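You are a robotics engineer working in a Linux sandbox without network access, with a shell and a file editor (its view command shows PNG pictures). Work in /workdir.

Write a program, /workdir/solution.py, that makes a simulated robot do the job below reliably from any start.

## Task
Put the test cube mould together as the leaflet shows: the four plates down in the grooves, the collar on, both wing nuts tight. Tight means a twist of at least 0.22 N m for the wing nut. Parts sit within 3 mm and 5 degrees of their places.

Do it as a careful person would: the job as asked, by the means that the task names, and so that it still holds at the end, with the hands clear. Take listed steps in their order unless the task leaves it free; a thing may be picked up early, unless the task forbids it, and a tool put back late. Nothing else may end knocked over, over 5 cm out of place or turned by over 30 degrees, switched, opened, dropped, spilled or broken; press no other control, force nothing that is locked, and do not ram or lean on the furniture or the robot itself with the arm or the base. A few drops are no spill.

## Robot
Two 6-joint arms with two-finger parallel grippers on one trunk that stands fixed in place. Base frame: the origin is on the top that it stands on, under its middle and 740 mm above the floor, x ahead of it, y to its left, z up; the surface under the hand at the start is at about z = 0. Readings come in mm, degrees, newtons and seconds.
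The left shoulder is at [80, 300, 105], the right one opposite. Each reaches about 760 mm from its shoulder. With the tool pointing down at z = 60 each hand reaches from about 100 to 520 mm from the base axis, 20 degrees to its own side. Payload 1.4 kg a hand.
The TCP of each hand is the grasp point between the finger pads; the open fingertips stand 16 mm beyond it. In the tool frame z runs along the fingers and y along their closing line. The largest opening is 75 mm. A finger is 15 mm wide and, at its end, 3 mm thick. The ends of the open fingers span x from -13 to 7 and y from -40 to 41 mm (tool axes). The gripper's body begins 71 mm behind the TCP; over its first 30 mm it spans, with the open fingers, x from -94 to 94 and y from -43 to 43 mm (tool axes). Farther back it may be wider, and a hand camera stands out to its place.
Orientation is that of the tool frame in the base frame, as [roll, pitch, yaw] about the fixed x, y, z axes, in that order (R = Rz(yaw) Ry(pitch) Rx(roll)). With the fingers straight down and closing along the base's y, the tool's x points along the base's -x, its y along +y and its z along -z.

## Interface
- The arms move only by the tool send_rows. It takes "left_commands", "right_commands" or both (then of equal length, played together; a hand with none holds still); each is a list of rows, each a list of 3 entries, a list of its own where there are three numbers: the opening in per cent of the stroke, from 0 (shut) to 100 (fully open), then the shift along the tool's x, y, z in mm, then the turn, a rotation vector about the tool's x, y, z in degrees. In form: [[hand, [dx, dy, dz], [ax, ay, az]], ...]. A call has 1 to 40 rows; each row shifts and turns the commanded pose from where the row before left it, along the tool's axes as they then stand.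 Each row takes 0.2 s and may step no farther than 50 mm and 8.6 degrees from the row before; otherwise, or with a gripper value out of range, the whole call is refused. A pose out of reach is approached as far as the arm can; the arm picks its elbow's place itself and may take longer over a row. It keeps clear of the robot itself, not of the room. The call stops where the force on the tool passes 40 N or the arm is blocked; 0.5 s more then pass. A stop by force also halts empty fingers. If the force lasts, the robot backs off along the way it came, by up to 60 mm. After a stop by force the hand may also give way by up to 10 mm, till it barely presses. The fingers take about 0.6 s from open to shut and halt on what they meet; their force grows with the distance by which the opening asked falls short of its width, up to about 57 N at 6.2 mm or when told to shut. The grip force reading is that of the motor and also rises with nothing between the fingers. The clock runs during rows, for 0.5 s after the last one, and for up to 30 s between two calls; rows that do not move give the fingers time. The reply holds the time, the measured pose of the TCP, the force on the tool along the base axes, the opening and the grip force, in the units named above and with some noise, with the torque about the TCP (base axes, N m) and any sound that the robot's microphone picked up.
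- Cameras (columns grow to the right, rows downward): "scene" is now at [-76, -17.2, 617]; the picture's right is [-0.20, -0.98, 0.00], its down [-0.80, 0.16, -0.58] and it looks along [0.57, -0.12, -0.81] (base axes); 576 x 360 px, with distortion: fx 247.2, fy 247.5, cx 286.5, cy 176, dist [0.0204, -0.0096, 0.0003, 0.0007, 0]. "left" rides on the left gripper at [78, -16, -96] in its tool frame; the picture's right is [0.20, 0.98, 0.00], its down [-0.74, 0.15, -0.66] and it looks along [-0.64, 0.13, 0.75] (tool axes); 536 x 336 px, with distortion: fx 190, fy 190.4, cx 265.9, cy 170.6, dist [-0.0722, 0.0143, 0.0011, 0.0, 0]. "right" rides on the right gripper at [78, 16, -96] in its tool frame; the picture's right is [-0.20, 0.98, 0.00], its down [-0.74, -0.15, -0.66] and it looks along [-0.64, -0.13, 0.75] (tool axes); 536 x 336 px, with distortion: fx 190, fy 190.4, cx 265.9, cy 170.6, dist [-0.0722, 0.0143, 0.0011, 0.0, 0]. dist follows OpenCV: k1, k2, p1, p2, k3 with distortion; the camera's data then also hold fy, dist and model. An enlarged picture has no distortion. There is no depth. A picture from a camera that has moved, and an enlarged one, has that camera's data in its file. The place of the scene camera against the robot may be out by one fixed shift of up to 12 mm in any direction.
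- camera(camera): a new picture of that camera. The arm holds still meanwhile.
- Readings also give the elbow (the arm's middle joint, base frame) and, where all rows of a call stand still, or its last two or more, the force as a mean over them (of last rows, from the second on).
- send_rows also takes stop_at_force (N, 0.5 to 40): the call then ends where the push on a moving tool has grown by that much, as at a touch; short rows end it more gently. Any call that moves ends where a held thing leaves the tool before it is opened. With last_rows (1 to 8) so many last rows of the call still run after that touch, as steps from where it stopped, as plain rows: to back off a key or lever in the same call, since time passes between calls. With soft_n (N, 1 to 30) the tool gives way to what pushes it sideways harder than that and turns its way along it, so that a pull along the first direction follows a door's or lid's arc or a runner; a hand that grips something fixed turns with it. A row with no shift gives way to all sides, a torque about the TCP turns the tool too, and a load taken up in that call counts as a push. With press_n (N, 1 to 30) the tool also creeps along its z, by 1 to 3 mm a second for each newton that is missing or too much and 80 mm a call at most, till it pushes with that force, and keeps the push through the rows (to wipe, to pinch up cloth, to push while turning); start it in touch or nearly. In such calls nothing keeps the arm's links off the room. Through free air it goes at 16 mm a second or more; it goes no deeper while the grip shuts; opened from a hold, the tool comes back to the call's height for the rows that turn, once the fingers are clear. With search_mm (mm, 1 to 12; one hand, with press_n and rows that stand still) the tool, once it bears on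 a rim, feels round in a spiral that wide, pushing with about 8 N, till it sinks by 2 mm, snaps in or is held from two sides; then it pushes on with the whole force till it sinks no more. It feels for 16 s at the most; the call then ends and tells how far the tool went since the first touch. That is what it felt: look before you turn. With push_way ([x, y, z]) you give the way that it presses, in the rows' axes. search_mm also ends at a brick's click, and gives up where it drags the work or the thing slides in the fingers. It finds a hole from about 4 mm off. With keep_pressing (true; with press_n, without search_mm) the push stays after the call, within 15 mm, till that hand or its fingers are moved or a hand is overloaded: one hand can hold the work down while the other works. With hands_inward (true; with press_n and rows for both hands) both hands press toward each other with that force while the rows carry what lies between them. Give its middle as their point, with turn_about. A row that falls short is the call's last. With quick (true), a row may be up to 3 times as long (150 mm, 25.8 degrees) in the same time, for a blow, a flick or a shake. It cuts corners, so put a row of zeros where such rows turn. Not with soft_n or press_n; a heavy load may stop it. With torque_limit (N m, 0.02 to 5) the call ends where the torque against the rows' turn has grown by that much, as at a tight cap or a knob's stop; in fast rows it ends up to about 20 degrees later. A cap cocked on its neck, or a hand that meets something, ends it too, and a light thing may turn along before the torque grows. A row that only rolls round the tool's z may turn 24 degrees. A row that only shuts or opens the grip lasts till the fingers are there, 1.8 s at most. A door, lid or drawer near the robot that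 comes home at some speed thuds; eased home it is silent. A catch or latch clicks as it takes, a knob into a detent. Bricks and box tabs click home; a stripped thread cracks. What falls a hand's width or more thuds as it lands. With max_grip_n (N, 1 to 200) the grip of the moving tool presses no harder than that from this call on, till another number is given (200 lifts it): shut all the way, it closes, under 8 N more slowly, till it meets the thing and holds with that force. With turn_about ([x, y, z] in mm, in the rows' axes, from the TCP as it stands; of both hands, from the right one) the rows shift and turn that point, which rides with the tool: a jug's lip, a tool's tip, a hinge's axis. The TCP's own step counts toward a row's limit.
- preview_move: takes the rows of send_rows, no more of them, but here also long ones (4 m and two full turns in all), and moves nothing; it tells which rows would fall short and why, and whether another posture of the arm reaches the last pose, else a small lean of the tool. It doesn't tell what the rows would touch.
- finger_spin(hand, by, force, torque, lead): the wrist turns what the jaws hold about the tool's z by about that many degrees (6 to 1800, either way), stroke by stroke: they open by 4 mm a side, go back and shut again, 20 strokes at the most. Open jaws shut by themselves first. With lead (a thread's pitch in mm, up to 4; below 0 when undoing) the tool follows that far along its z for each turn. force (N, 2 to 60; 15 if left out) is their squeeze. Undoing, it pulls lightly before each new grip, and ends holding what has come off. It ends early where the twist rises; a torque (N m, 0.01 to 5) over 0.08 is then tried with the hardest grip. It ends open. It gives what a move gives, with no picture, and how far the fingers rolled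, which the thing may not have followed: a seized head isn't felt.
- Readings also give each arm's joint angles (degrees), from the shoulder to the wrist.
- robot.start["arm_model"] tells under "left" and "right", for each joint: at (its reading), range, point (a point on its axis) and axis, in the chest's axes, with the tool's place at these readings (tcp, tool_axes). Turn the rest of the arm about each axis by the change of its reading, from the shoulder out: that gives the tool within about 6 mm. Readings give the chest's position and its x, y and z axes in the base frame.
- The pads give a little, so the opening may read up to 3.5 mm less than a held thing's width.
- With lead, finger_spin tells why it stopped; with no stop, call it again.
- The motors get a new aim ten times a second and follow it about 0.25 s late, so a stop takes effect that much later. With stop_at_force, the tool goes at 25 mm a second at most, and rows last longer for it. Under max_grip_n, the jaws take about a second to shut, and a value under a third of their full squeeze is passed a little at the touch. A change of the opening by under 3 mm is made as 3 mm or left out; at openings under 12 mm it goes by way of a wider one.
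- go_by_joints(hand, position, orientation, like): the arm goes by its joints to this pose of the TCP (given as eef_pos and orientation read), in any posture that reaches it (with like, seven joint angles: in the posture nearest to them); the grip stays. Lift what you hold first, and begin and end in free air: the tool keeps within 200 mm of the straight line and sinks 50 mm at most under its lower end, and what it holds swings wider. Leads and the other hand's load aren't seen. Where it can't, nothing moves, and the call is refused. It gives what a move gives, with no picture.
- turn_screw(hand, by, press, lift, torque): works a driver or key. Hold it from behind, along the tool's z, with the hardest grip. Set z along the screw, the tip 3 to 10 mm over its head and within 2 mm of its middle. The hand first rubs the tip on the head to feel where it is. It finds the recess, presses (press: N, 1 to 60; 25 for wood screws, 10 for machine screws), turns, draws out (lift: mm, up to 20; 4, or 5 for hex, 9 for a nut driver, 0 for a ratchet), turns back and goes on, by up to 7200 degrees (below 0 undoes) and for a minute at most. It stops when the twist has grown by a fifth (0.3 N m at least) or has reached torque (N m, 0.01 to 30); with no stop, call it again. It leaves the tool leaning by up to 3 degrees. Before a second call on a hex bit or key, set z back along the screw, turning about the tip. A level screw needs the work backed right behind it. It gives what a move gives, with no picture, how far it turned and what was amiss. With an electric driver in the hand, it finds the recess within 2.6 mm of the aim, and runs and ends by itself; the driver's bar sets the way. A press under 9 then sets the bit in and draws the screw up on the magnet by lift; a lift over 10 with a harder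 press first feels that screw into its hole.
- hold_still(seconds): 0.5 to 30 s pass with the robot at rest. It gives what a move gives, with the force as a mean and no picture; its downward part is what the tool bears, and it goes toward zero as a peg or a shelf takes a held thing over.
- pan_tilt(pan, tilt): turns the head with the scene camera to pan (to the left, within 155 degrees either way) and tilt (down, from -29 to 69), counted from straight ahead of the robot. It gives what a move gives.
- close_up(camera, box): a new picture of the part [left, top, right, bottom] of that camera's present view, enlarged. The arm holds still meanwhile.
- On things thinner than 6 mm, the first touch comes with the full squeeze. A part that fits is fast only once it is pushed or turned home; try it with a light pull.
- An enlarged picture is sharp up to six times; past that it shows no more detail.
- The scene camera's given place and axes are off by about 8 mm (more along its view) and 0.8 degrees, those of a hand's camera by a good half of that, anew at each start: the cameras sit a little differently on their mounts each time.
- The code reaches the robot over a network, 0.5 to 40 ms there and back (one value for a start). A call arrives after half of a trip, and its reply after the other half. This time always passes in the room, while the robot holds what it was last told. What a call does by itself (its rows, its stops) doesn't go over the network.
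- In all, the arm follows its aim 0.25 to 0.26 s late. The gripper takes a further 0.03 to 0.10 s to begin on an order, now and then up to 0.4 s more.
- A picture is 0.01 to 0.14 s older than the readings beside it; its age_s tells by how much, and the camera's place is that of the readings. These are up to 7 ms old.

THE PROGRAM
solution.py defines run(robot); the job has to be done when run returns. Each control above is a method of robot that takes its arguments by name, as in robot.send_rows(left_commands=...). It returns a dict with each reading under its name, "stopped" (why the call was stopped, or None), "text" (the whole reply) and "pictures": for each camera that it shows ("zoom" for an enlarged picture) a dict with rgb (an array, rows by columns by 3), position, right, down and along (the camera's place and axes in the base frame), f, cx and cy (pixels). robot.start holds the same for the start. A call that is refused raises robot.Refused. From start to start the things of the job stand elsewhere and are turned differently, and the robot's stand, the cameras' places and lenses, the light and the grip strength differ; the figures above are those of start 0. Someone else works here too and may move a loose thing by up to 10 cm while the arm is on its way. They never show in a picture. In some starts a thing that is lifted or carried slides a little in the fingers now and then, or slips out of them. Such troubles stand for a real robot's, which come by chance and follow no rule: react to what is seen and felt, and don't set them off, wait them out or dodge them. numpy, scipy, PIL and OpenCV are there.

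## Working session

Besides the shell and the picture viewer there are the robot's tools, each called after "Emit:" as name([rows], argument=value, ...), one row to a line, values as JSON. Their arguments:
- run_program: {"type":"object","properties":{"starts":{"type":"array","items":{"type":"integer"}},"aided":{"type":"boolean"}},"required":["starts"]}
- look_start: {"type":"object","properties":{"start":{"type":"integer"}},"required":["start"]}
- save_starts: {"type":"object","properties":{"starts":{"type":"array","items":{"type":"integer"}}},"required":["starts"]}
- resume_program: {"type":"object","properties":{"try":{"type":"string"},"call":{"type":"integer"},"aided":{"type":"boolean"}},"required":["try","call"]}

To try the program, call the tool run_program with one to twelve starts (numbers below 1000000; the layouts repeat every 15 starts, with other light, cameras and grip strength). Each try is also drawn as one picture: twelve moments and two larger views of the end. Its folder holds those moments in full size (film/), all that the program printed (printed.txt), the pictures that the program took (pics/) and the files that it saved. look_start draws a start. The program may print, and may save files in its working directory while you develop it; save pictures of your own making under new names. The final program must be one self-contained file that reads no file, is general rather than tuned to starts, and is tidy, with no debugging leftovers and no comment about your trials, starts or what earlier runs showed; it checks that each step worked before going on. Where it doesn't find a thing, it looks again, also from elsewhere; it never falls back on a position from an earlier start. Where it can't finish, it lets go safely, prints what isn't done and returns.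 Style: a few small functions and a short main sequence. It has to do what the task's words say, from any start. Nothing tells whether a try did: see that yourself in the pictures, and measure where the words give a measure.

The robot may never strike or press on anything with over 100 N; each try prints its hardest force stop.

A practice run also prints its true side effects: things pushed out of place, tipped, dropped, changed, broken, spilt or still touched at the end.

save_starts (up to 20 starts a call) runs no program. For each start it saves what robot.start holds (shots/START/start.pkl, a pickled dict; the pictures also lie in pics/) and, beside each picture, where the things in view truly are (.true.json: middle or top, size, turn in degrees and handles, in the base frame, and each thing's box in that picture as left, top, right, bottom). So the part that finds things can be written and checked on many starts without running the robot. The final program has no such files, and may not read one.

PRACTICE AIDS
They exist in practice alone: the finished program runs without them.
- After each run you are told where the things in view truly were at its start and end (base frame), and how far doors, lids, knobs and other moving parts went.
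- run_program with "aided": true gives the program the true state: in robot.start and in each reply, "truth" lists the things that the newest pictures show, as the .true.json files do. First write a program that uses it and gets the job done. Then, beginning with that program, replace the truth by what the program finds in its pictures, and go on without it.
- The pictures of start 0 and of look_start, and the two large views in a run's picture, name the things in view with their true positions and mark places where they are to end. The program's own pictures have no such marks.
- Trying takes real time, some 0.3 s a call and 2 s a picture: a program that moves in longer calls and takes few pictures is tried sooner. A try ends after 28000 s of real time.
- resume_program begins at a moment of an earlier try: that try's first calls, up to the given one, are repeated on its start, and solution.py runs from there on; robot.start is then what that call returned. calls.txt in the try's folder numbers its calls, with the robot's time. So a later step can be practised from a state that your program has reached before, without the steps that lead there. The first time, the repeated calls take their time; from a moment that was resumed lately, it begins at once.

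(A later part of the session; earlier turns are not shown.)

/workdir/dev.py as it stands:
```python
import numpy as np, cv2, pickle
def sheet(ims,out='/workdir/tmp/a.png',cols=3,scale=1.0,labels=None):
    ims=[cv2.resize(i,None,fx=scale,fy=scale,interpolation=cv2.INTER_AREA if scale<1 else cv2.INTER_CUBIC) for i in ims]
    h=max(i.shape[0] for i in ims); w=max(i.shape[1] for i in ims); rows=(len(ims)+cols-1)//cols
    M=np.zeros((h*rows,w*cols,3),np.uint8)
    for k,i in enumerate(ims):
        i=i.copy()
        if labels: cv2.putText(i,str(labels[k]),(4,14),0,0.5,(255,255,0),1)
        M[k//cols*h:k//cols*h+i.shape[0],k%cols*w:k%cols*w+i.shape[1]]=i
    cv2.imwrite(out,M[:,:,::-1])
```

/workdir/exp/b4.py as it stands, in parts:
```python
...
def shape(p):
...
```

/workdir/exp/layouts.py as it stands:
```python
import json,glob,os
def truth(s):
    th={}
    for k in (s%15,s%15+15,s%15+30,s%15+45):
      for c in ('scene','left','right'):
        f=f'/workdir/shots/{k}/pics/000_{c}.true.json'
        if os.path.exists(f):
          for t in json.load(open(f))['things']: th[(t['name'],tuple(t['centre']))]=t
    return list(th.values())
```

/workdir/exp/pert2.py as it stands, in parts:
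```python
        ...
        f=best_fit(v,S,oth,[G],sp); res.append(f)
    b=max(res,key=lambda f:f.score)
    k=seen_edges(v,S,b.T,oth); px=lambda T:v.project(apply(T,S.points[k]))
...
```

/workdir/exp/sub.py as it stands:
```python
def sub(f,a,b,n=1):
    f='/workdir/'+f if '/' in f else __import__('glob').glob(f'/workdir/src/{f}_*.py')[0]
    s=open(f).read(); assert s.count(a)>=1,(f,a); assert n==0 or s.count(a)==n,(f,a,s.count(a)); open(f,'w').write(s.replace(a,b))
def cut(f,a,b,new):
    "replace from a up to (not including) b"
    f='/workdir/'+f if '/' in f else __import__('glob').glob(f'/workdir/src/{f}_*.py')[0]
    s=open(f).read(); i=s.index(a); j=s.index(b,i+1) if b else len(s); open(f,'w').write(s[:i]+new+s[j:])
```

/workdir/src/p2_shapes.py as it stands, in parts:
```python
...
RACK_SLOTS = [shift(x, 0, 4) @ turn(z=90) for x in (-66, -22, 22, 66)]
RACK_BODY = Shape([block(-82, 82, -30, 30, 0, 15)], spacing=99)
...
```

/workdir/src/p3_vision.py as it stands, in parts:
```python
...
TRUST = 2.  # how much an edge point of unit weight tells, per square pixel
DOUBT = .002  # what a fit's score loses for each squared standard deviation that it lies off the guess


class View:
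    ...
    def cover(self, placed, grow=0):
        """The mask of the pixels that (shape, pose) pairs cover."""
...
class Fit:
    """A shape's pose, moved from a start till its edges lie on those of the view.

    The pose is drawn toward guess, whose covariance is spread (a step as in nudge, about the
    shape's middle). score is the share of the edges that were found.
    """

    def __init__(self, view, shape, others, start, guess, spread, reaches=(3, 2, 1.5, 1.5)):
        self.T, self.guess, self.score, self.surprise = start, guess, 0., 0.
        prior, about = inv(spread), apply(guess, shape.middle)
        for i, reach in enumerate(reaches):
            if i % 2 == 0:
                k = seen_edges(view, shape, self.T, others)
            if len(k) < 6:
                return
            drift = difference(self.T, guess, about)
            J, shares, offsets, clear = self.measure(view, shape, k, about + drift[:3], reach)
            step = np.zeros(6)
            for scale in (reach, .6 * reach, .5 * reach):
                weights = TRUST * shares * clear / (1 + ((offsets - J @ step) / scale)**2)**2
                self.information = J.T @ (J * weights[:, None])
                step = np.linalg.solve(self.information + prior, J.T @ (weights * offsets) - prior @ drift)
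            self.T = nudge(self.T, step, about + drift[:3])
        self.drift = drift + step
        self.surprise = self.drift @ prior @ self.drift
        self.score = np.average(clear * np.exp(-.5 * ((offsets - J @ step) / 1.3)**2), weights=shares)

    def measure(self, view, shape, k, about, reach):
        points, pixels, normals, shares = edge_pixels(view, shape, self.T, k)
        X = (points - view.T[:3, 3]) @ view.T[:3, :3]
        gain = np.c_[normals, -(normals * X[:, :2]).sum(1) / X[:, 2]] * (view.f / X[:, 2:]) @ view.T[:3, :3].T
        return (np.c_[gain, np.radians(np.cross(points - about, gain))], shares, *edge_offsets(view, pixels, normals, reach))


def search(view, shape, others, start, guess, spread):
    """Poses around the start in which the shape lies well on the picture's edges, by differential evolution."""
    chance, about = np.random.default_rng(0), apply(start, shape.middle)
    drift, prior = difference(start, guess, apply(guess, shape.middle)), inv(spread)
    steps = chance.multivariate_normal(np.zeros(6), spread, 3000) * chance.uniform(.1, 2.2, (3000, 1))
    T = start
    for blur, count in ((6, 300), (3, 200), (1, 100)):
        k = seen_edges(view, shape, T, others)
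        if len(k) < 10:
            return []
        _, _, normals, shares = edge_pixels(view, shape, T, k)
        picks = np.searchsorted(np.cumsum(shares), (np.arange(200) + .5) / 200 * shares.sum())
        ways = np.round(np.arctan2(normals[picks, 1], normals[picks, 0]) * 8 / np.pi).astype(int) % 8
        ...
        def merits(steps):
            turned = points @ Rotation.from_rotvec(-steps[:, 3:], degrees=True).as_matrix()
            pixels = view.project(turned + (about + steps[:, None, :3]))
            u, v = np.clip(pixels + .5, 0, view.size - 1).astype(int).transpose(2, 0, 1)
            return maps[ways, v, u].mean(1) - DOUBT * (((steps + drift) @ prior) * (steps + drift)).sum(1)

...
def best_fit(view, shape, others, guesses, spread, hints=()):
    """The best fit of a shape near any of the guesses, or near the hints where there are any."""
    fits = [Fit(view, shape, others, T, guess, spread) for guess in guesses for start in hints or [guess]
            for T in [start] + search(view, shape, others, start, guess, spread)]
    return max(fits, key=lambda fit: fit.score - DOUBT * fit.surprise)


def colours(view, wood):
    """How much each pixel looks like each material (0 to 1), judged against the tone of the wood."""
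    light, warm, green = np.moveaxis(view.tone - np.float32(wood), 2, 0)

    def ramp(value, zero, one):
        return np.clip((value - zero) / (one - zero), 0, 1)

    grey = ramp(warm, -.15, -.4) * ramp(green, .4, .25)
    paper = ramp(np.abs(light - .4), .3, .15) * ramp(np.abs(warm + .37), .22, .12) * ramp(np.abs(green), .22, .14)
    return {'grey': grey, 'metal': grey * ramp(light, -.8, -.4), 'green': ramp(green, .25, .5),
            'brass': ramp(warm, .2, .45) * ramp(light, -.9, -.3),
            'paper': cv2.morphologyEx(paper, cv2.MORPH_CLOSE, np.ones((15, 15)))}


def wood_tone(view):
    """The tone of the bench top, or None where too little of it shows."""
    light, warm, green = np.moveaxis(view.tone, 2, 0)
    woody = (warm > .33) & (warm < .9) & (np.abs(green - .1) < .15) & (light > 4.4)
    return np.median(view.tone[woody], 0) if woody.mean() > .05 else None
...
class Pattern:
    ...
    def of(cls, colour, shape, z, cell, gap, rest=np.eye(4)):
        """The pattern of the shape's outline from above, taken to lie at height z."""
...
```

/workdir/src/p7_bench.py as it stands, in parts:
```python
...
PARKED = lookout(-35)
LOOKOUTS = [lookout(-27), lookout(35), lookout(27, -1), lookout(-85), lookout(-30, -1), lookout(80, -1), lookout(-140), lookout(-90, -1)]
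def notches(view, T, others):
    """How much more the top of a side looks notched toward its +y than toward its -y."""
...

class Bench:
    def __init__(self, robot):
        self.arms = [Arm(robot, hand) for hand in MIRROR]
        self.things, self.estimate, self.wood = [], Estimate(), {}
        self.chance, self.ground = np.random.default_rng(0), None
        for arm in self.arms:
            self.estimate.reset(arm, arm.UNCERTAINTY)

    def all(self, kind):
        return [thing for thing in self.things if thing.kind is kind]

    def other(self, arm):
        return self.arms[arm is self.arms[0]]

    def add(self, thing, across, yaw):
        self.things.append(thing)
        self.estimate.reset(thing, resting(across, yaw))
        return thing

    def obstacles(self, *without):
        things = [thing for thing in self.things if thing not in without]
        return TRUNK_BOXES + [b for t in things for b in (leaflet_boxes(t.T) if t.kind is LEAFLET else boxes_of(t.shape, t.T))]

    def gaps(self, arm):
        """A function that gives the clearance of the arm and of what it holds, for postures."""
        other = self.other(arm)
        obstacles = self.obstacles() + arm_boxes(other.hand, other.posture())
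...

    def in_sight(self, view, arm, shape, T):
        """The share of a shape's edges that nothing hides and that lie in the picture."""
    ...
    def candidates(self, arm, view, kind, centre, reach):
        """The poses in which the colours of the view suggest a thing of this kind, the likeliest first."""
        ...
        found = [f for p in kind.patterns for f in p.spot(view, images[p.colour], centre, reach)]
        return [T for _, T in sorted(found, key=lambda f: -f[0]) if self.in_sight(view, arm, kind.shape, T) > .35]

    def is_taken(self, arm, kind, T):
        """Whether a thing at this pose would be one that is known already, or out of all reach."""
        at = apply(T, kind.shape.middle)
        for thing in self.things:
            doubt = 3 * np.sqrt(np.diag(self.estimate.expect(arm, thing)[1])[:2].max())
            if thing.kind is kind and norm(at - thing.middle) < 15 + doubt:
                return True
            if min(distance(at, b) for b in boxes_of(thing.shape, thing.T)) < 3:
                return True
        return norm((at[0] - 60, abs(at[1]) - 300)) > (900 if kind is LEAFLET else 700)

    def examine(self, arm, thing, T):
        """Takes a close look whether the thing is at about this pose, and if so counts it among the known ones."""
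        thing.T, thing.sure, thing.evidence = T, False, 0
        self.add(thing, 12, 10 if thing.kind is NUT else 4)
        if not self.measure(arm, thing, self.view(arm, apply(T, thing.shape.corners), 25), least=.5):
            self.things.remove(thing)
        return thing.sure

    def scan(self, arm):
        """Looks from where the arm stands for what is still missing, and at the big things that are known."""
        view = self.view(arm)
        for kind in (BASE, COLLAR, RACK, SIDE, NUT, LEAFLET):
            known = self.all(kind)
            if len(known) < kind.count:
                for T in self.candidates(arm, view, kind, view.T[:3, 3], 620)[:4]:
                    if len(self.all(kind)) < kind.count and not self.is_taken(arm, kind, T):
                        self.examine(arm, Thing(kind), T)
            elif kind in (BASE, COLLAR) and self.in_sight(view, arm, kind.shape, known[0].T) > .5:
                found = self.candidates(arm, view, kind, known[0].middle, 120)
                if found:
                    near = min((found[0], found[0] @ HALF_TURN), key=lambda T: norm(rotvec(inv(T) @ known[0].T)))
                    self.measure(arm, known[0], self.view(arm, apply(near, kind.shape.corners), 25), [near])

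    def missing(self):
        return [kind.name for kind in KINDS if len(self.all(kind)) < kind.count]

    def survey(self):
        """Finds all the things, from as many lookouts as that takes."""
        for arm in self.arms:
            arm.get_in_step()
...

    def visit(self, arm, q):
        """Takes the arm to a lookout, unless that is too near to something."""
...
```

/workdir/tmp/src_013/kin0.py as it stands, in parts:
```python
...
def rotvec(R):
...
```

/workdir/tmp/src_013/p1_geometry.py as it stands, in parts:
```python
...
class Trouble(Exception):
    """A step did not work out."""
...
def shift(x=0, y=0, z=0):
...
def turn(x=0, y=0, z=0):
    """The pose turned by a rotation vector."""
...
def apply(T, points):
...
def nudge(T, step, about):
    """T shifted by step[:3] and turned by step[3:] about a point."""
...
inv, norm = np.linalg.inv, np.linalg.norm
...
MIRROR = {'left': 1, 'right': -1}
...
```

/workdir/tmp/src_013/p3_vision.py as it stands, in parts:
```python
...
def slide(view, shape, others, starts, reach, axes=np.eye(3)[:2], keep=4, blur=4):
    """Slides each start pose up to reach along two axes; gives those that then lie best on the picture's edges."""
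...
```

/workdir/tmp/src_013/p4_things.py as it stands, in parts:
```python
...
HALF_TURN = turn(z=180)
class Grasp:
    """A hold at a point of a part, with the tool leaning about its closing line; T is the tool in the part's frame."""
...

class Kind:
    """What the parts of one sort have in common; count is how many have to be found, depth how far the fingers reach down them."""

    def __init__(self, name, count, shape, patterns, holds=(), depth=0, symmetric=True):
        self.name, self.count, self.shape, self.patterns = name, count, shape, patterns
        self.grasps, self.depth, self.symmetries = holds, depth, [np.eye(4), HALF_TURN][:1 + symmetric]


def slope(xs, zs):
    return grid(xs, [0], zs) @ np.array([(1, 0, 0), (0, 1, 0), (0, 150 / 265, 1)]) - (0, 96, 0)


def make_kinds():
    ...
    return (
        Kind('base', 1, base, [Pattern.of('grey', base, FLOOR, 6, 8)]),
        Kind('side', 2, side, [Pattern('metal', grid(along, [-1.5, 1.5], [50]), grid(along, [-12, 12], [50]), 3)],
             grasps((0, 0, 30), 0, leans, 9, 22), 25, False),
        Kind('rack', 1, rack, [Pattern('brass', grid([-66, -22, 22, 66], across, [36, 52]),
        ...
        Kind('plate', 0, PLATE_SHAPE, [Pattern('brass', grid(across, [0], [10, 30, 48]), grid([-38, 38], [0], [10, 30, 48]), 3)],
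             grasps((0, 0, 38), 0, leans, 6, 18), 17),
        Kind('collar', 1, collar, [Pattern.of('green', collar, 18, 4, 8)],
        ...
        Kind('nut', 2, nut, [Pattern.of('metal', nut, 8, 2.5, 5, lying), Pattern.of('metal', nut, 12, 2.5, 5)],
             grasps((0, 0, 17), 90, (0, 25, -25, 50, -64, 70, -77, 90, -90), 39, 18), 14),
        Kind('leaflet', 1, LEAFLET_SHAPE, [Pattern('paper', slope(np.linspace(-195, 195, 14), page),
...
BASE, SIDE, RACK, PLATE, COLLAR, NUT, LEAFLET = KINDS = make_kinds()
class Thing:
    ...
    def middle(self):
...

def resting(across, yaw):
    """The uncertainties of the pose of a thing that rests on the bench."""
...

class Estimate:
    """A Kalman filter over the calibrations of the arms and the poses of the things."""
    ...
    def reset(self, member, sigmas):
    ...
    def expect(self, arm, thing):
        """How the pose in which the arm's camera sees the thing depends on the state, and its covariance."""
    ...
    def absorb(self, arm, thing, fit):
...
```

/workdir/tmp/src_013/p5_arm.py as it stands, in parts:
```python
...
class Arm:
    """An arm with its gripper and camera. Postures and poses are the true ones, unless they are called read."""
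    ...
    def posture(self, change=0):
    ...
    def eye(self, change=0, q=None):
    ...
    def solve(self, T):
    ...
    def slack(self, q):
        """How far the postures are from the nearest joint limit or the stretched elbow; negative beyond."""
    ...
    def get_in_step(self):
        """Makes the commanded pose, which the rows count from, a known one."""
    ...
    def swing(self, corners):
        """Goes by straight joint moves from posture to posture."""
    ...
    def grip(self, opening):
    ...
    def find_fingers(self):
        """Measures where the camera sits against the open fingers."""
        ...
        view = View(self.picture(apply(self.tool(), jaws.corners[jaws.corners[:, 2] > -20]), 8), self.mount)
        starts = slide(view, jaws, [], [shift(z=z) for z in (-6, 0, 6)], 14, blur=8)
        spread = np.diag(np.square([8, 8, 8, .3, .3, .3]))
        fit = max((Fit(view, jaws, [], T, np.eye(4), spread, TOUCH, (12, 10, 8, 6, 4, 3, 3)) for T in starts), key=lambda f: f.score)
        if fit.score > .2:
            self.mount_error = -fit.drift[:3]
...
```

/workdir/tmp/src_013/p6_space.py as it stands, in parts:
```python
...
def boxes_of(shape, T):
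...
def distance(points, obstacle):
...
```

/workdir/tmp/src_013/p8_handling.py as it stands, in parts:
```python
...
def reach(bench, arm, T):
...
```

View /workdir/tmp/a.png

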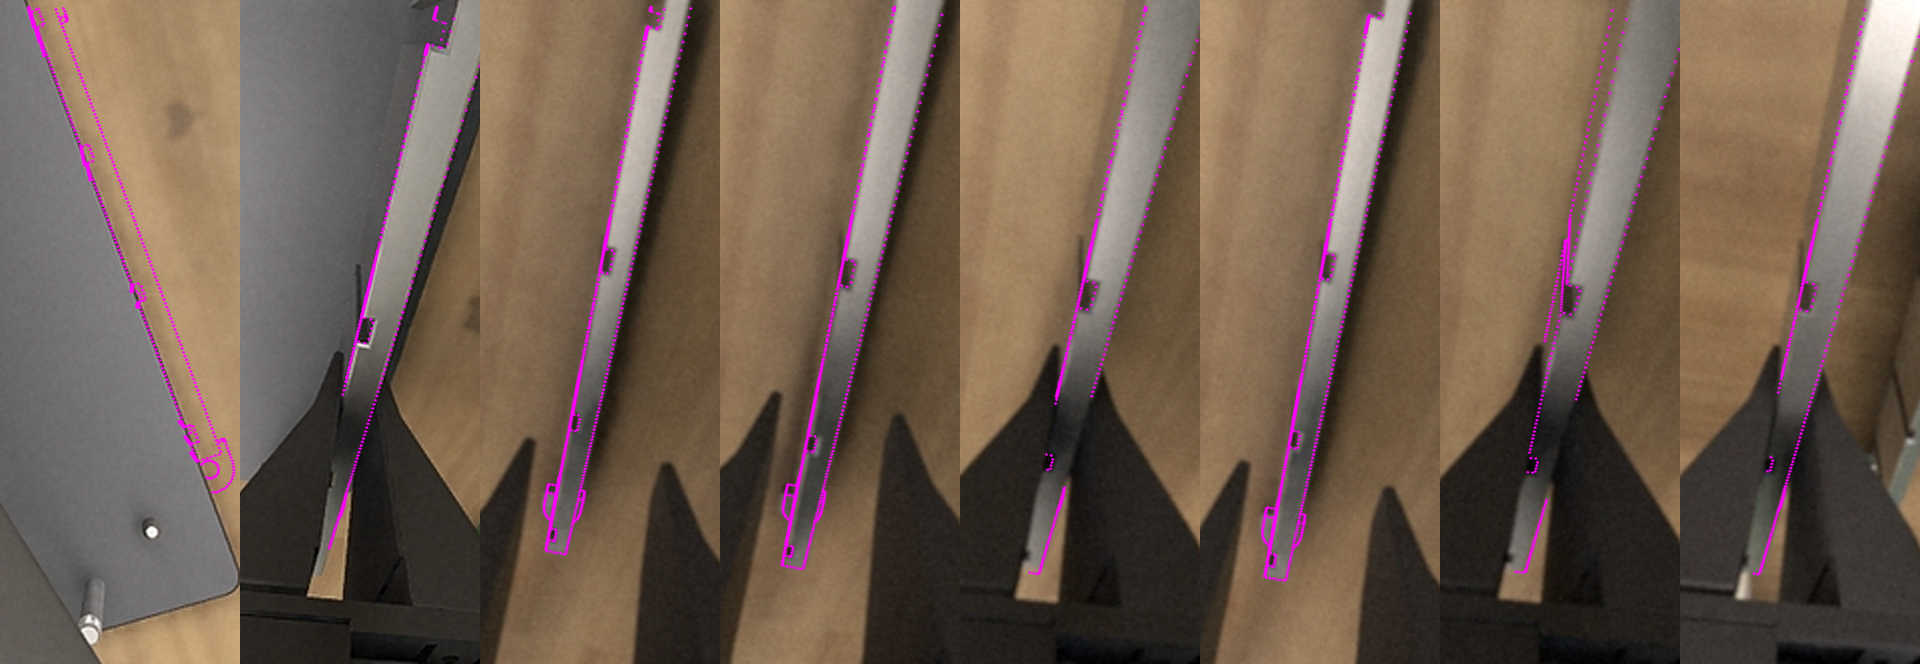

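```bash
cd /workdir; python3 - <<'E'
exec(open('exp/sub.py').read())
sub('p3','self.T, self.guess, self.score, self.surprise = start, guess, 0., 0.','self.T, self.guess, self.score, self.extent, self.surprise = start, guess, 0., 0., 0.')
sub('p3','''weights=shares)
''','''weights=shares)
        self.extent = shares.sum()
''')
sub('p3','score is the share of the edges that were found.','score is the share of the edges that were found, extent how much edge shows.')
sub('p3','''    return max(fits, key=lambda fit: fit.score - DOUBT * fit.surprise)
''','''    most = max(fit.extent for fit in fits) + 1
    return max(fits, key=lambda fit: (fit.score - .15) * fit.extent / most - DOUBT * fit.surprise)
''')
cut('p5','        starts = slide(view, jaws','        if fit.score > .2','''        fit = best_fit(view, jaws, [], [np.eye(4)], np.diag(np.square([6, 6, 6, .2, .2, .2])))
''')
sub('exp/pert2.py','b=max(res,key=lambda f:f.score)','most=max(f.extent for f in res)\n    for f in res: f.score=(f.score-.15)*f.extent/most+.15\n    b=max(res,key=lambda f:f.score)')
E
cat > exp/st1.py <<'E'
exec(open('exp/load.py').read())
class A:
    def __init__(s,h): s.hand=h; s.calibration=np.zeros(18)
    offsets=Arm.offsets; solve=Arm.solve; slack=Arm.slack
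for L in range(15):
    b=[t for t in truth(L) if t['name']=='mould base'][0]; M=shift(*b['centre'][:2])@turn(z=b['yaw'])
    for sx in (-120,120):
        P=M@shift(sx,0,82); out=[]
        for h in MIRROR:
            r=norm(P[:2,3]-(60,300*MIRROR[h])); best=[]
            if r>560: continue
            for lean in (0,13,-13,26,-26):
                g=Grasp((0,0,17),90,lean,39,18); yaws=np.arange(0,720,5)
                T=np.array([P@turn(z=y)@g.T for y in yaws]); a=A(h)
                ok=np.minimum(a.slack(a.solve(T)),a.slack(a.solve(shift(z=20)@T)))>2
                run=m=0
                for o in ok: run=run+1 if o else 0; m=max(m,run)
                best.append(min(m*5,360))
            out.append(f'{h[0]} r={r:.0f} {best}')
        print(L,' | '.join(out))
E
python3 - < exp/st1.py;  python3 - < exp/pert2.py | tail -25
```

```text
0 l r=478 [0, 10, 0, 20, 125] | r r=341 [245, 60, 230, 50, 190]
0 l r=281 [250, 80, 230, 60, 200] | r r=501 [0, 0, 0, 15, 90]
1 l r=415 [20, 30, 160, 35, 170]
1 l r=175 [255, 285, 220, 80, 180]
2 l r=477 [0, 15, 0, 20, 125] | r r=407 [30, 35, 175, 35, 170]
2 l r=252 [250, 95, 230, 70, 200] | r r=398 [45, 40, 185, 35, 175]
3 l r=157 [260, 140, 205, 75, 165] | r r=523 [0, 0, 0, 10, 35]
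3 l r=340 [245, 55, 235, 50, 195] | r r=284 [250, 80, 230, 60, 200]
4 l r=217 [255, 110, 230, 75, 195] | r r=463 [0, 15, 0, 20, 140]
4 l r=431 [0, 25, 140, 35, 160] | r r=258 [250, 90, 230, 65, 200]
5 l r=240 [255, 95, 235, 70, 205]
5 l r=239 [255, 95, 235, 70, 205] | r r=511 [0, 0, 0, 15, 75]
6 r r=353 [245, 55, 220, 45, 190]
6 l r=353 [245, 55, 220, 45, 190] | r r=398 [45, 40, 185, 40, 175]
7 l r=358 [245, 55, 220, 45, 190] | r r=378 [70, 45, 200, 40, 180]
7 r r=473 [0, 10, 0, 20, 130]
8 l r=308 [250, 70, 230, 55, 200] | r r=486 [0, 10, 0, 20, 120]
8 l r=310 [250, 70, 230, 55, 200]
9 l r=510 [0, 0, 0, 10, 70] | r r=134 [215, 80, 180, 0, 145]
9 l r=553 [0, 0, 0, 0, 0] | r r=359 [245, 55, 220, 45, 190]
10 l r=360 [245, 50, 220, 45, 185] | r r=546 [0, 0, 0, 0, 0]
10 l r=122 [185, 0, 165, 0, 130]
11 l r=511 [0, 0, 0, 15, 70] | r r=535 [0, 0, 0, 5, 0]
11 l r=313 [245, 70, 235, 55, 195] | r r=399 [45, 40, 180, 40, 175]
12 l r=538 [0, 0, 0, 5, 0] | r r=340 [245, 60, 230, 50, 190]
12 l r=424 [10, 30, 150, 30, 165] | r r=191 [255, 130, 230, 75, 190]
13 l r=262 [250, 90, 235, 65, 205] | r r=352 [245, 55, 225, 50, 190]
13 l r=484 [0, 10, 0, 20, 125] | r r=292 [250, 75, 230, 60, 200]
14 l r=395 [50, 40, 185, 40, 175] | r r=227 [250, 105, 230, 75, 200]
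14 l r=491 [0, 5, 0, 15, 110] | r r=390 [55, 40, 190, 40, 180]
('011_start0', 4) nut  sc [0.62 0.57 0.61 0.61 0.61] err [0.  6.1 0.9 0.1 0. ] su [ 1. 16. 10.  2.  2.]
('011_start0', 16) side  sc [0.6  0.65 0.66 0.66 0.66] err [5.9 0.5 0.  0.4 0.6] su [ 4. 17. 13. 21.  1.]
('011_start0', 17) side  sc [0.5  0.49 0.57 0.46 0.57] err [ 9.5  6.5  4.6 14.   0. ] su [12. 10. 22.  2. 19.]
('011_start0', 18) side held sc [0.67 0.54 0.66 0.54 0.55] err [0.  6.7 1.3 6.5 8.5] su [35. 10. 43. 15.  0.]
('012_start0', 17) side  sc [0.54 0.53 0.53 0.51 0.58] err [ 7.   6.9  6.9 13.4  0. ] su [ 6. 11. 24.  7.  8.]
('012_start0', 19) side  sc [0.5  0.47 0.5  0.55 0.49] err [5.  7.1 7.6 0.  7.2] su [3. 2. 8. 9. 5.]
('012_start0', 20) side held sc [0.52 0.64 0.51 0.43 0.66] err [5.1 4.5 5.1 8.5 0. ] su [ 5. 17. 20.  4. 35.]
('012_start0', 21) base  sc [0.64 0.67 0.63 0.67 0.63] err [ 7.   4.9  6.6  0.  14.2] su [0. 6. 2. 3. 3.]
('012_start0', 22) base  sc [0.75 0.71 0.75 0.76 0.72] err [ 4.7  8.6 15.6  0.  10.3] su [ 4. 20. 10.  9.  9.]
('012_start0', 24) side held sc [0.62 0.73 0.73 0.72 0.63] err [4.7 0.  4.  4.8 4.9] su [ 5. 33. 49. 47.  1.]
('012_start0', 25) side  sc [0.58 0.57 0.5  0.5  0.58] err [0.  2.1 6.6 6.9 0.2] su [20. 17.  8. 13.  9.]
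('012_start0', 26) side  sc [0.5  0.5  0.46 0.5  0.5 ] err [1.9 2.6 6.5 0.  1.6] su [6. 7. 5. 5. 8.]
('013_start2', 4) nut  sc [0.56 0.58 0.69 0.56 0.56] err [0.6 3.5 0.  0.6 0.6] su [ 2.  4. 11.  2.  2.]
('013_start2', 9) base  sc [0.73 0.73 0.52 0.73 0.73] err [ 0.   0.1 10.7  0.   0. ] su [ 0.  7. 18.  0.  0.]
('base', False) 80 err pct [0.35 1.83 8.67] gap [0.   0.01 0.04]
('side', False) 115 err pct [ 0.65  5.76 10.43] gap [0.   0.02 0.08]
('nut', False) 40 err pct [0.45 2.08 3.12] gap [0.   0.02 0.13]
('collar', False) 50 err pct [0.43 1.85 4.6 ] gap [0.   0.01 0.01]
('rack', False) 20 err pct [0.65 1.62 2.95] gap [0.   0.   0.01]
('side', True) 50 err pct [ 0.47  6.55 12.97] gap [0.01 0.11 0.16]
('mould', False) 50 err pct [0.18 0.62 1.85] gap [0.   0.   0.02]
('plate', False) 40 err pct [0.57 2.69 7.39] gap [0.01 0.07 0.22]
('plate', True) 45 err pct [0.77 1.81 4.33] gap [0.   0.01 0.04]
('collar', True) 10 err pct [0.38 0.63 1.39] gap [0.   0.   0.01]
49 bad of 500 154.16281628608704
```

```bash
cd /workdir
python3 - <<'E'
exec(open('exp/sub.py').read())
# heavy-tailed doubt
sub('p3',"DOUBT = .002  # what a fit's score loses for each squared standard deviation that it lies off the guess\n",'''

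def doubt(surprise):
    """What a fit's score loses for lying off the guess by so many squared standard deviations."""
    return .03 * np.log1p(surprise / 10)

''')
sub('p3','DOUBT * (((steps + drift) @ prior) * (steps + drift)).sum(1)','doubt((((steps + drift) @ prior) * (steps + drift)).sum(1))')
sub('p3','DOUBT * fit.surprise','doubt(fit.surprise)')
sub('p3','chance.uniform(.1, 2.2, (3000, 1))','chance.uniform(.1, 2.8, (3000, 1))')
cut('p3',"    return {'grey': grey,",'def wood_tone','''    painted, brass = ramp(green, .25, .5), ramp(warm, .2, .45) * ramp(light, -.9, -.3)
    return {'metal': grey * ramp(light, -.8, -.4), 'green': painted, 'brass': brass, 'any': np.max([grey, painted, brass], 0),
            'paper': cv2.morphologyEx(paper, cv2.MORPH_CLOSE, np.ones((15, 15)))}


''')
sub('p4',"Pattern.of('grey', base","Pattern.of('any', base")
cut('p4','class Kind:','def slope','''class Kind:
    """What the parts of one sort have in common.

    count is how many have to be found, depth how far the fingers reach down them, wobble how far from level they may rest.
    """

    def __init__(self, name, count, shape, patterns, holds=(), depth=0, wobble=.2):
        self.name, self.count, self.shape, self.patterns = name, count, shape, patterns
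        self.grasps, self.depth, self.wobble = holds, depth, wobble


''')
sub('p4',"leans, 9, 22), 25, False),","leans, 9, 22), 25),")
sub('p4',"leans, 6, 18), 17),","leans, 6, 18), 17, .6),")
sub('p4',"39, 18), 14),","39, 18), 14, 3),")
cut('p4','def resting','class Estimate','''def resting(kind, across, yaw):
    """The uncertainties of the pose of a thing that rests on something."""
    return across, across, .3 + kind.wobble / 4, kind.wobble, kind.wobble, yaw


''')
cut('p7','class Bench:','    def obstacles','''class Bench:
    """The arms, the things whose places are known, and those that are still to be found."""

    def __init__(self, robot):
        self.arms = [Arm(robot, hand) for hand in MIRROR]
        self.things, self.lost = [], [Thing(kind) for kind in KINDS for _ in range(kind.count)]
        self.mould, self.estimate, self.wood = self.lost[0], Estimate(), {}
        self.chance, self.ground = np.random.default_rng(0), None
        for arm in self.arms:
            self.estimate.reset(arm, arm.UNCERTAINTY)

    def all(self, kind):
        return [thing for thing in self.things if thing.kind is kind]

    def other(self, arm):
        return self.arms[arm is self.arms[0]]

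    def add(self, thing, across, yaw):
        self.things.append(thing)
        self.estimate.reset(thing, resting(thing.kind, across, yaw))

    def lose(self, thing):
        self.things.remove(thing)
        self.lost.append(thing)

''')
cut('p7','    def measure(','    def in_sight','''    def match(self, arm, thing, view, hints=(), least=.3):
        """The fit of a thing in the view; None if it is not there."""
        guesses = [thing.T] + [nudge(thing.T, np.array([0, 0, 0, 0, 0, 180]), thing.middle)] * (not thing.sure)
        fit = best_fit(view, thing.shape, self.cover(arm, thing), guesses, self.estimate.expect(arm, thing)[1], hints)
        return fit if fit.score > least and fit.surprise < 45 else None

    def learn(self, arm, thing, view, fit):
        thing.T, thing.sure = fit.guess, True
        self.estimate.absorb(arm, thing, fit)
        if thing.kind is SIDE:
            thing.evidence += notches(view, fit.T, self.cover(arm, thing))
            if thing.evidence < 0:
                thing.T, thing.evidence = thing.T @ HALF_TURN, -thing.evidence

    def look(self, arm, thing, hint=None, least=.3):
        """Measures a thing in a close-up. Tells whether it is there."""
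        margin = 8 + 3 * np.sqrt(np.diag(self.estimate.expect(arm, thing)[1])[:3].max())
        view = self.view(arm, apply(thing.T if hint is None else hint, thing.shape.points), min(margin, 25))
        fit = self.match(arm, thing, view, [] if hint is None else [hint], least)
        if fit:
            self.learn(arm, thing, view, fit)
        return bool(fit)

    def check(self, arm, thing):
        """Measures a thing anew, and gives up the move if it is not as it was."""
        before = thing.T
        if not self.look(arm, thing):
            self.estimate.reset(thing, resting(thing.kind, 6, 4 + 5 * thing.kind.wobble))
            if not self.look(arm, thing, least=.5):
                self.lose(thing)
                raise Trouble(f'the {thing.kind.name} is not where it was')
        if norm(rotvec(inv(before) @ thing.T)) > 90:
            raise Trouble(f'the {thing.kind.name} stands the other way round')

''')
sub('p7','def in_sight(self, view, arm, shape, T):','@staticmethod\n    def in_sight(view, shape, T):')
sub('p7','self.in_sight(view, arm, kind.shape, T) > .35','self.in_sight(view, kind.shape, T) > .35')
cut('p7','    def is_taken','    def visit','''    def is_taken(self, arm, kind, T):
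        """Whether a thing at this pose would be one that is known already, or out of all reach."""
        at = apply(T, kind.shape.middle)
        for thing in self.things:
            leeway = 2 * np.sqrt(np.diag(self.estimate.expect(arm, thing)[1])[:2].max())
            if thing.kind is kind and norm(at - thing.middle) < 25 + leeway:
                return True
            if min(distance(at, b) for b in boxes_of(thing.shape, thing.T)) < 3:
                return True
        return norm((at[0] - 60, abs(at[1]) - 300)) > (900 if kind is LEAFLET else 700)

    def examine(self, arm, thing, T):
        """Takes a close look whether a lost thing is at about this pose, and if so counts it among the known ones."""
        before, thing.T, thing.sure, thing.evidence = thing.T, T, False, 0
        self.estimate.reset(thing, resting(thing.kind, 12, 4 + 2 * thing.kind.wobble))
        view = self.view(arm, apply(T, thing.shape.corners), 25)
        fit = self.match(arm, thing, view, least=.5)
        if not fit or self.is_taken(arm, thing.kind, fit.T):
            thing.T = before
            return
        self.lost.remove(thing)
        self.things.append(thing)
        self.learn(arm, thing, view, fit)

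    def scan(self, arm):
        """Looks from where the arm stands at the big things that are known, then for those that are lost."""
        view = self.view(arm)
        for thing in self.all(BASE) + self.all(COLLAR):
            if self.in_sight(view, thing.shape, thing.T) > .5:
                for T in self.candidates(arm, view, thing.kind, thing.middle, 100)[:1]:
                    self.look(arm, thing, min((T, T @ HALF_TURN), key=lambda way: norm(rotvec(inv(way) @ thing.T))), .5)
        for kind in (BASE, COLLAR, RACK, SIDE, PLATE, NUT, LEAFLET):
            if any(thing.kind is kind for thing in self.lost):
                spots = [T for T in self.candidates(arm, view, kind, view.T[:3, 3], 620) if not self.is_taken(arm, kind, T)]
                for T in spots[:4]:
                    wanted = [thing for thing in self.lost if thing.kind is kind]
                    if wanted and not self.is_taken(arm, kind, T):
                        self.examine(arm, wanted[0], T)

    def seek(self, stops, least=0):
        """Scans from one lookout after the other, at least so many, till nothing is lost."""
        for count, (arm, q) in enumerate(stops):
            if count >= least and not self.lost:
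                break
            if self.visit(arm, q):
                self.scan(arm)
        self.lost = [thing for thing in self.lost if thing.kind is not LEAFLET]
        if self.lost:
            raise Trouble('not found: ' + ', '.join(thing.kind.name for thing in self.lost))

    def find_again(self):
        """Looks for what is lost, first from the lookouts that are nearest to where it was."""
        stops = [(arm, q + self.chance.uniform(-6, 6) * np.eye(6)[0]) for arm in self.arms for q in LOOKOUTS]
        place = self.lost[0].middle[:2]
        self.seek(sorted(stops, key=lambda stop: norm(apply(stop[0].eye(q=stop[1]), (0, -60, 450))[:2] - place)))

    def survey(self):
        """Gets the arms ready and finds all the things."""
        for arm in self.arms:
            arm.get_in_step()
            arm.swing([np.r_[arm.posture()[0], PARKED[1:4], arm.posture()[4:]], LOOKOUTS[0]])
            if not any(arm.find_fingers() for _ in range(3)):
                raise Trouble(f'the {arm.hand} camera does not make out its fingers')
            arm.grip(0)
        self.seek([(arm, q + turned * np.eye(6)[0]) for turned in (0, 20) for q in LOOKOUTS for arm in self.arms], 4)
        rack, = self.all(RACK)
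        rack.shape = RACK_BODY
        for slot in RACK_SLOTS:
            self.add(Thing(PLATE, rack.T @ slot), 3, 2)
        self.ground = Delaunay([(60, -300), (60, 300)] + [thing.middle[:2] for thing in self.things])

''')
E
sed -n 1,20p src/p3_vision.py
```

```text
# ---------------------------------------------------------------- vision

TRUST = 2.  # how much an edge point of unit weight tells, per square pixel


def doubt(surprise):
    """What a fit's score loses for lying off the guess by so many squared standard deviations."""
    return .03 * np.log1p(surprise / 10)



class View:
    """An undistorted picture, its camera's pose, and the robot's (shape, pose) pairs, the camera's own hand first."""

    def __init__(self, picture, T, own=()):
        self.rgb, self.T, self.own = picture['rgb'], T, list(own)
        self.f, self.centre = picture['f'], np.array([picture['cx'], picture['cy']])
        self.size = np.array(self.rgb.shape[1::-1])
        log = np.log(cv2.GaussianBlur(np.float32(self.rgb), (0, 0), .7) + 15)
        self.tone = log @ np.float32([[.3, 1.2, -.9], [.4, 0, 1.8], [.3, -1.2, -.9]])  # light, warm, green
```

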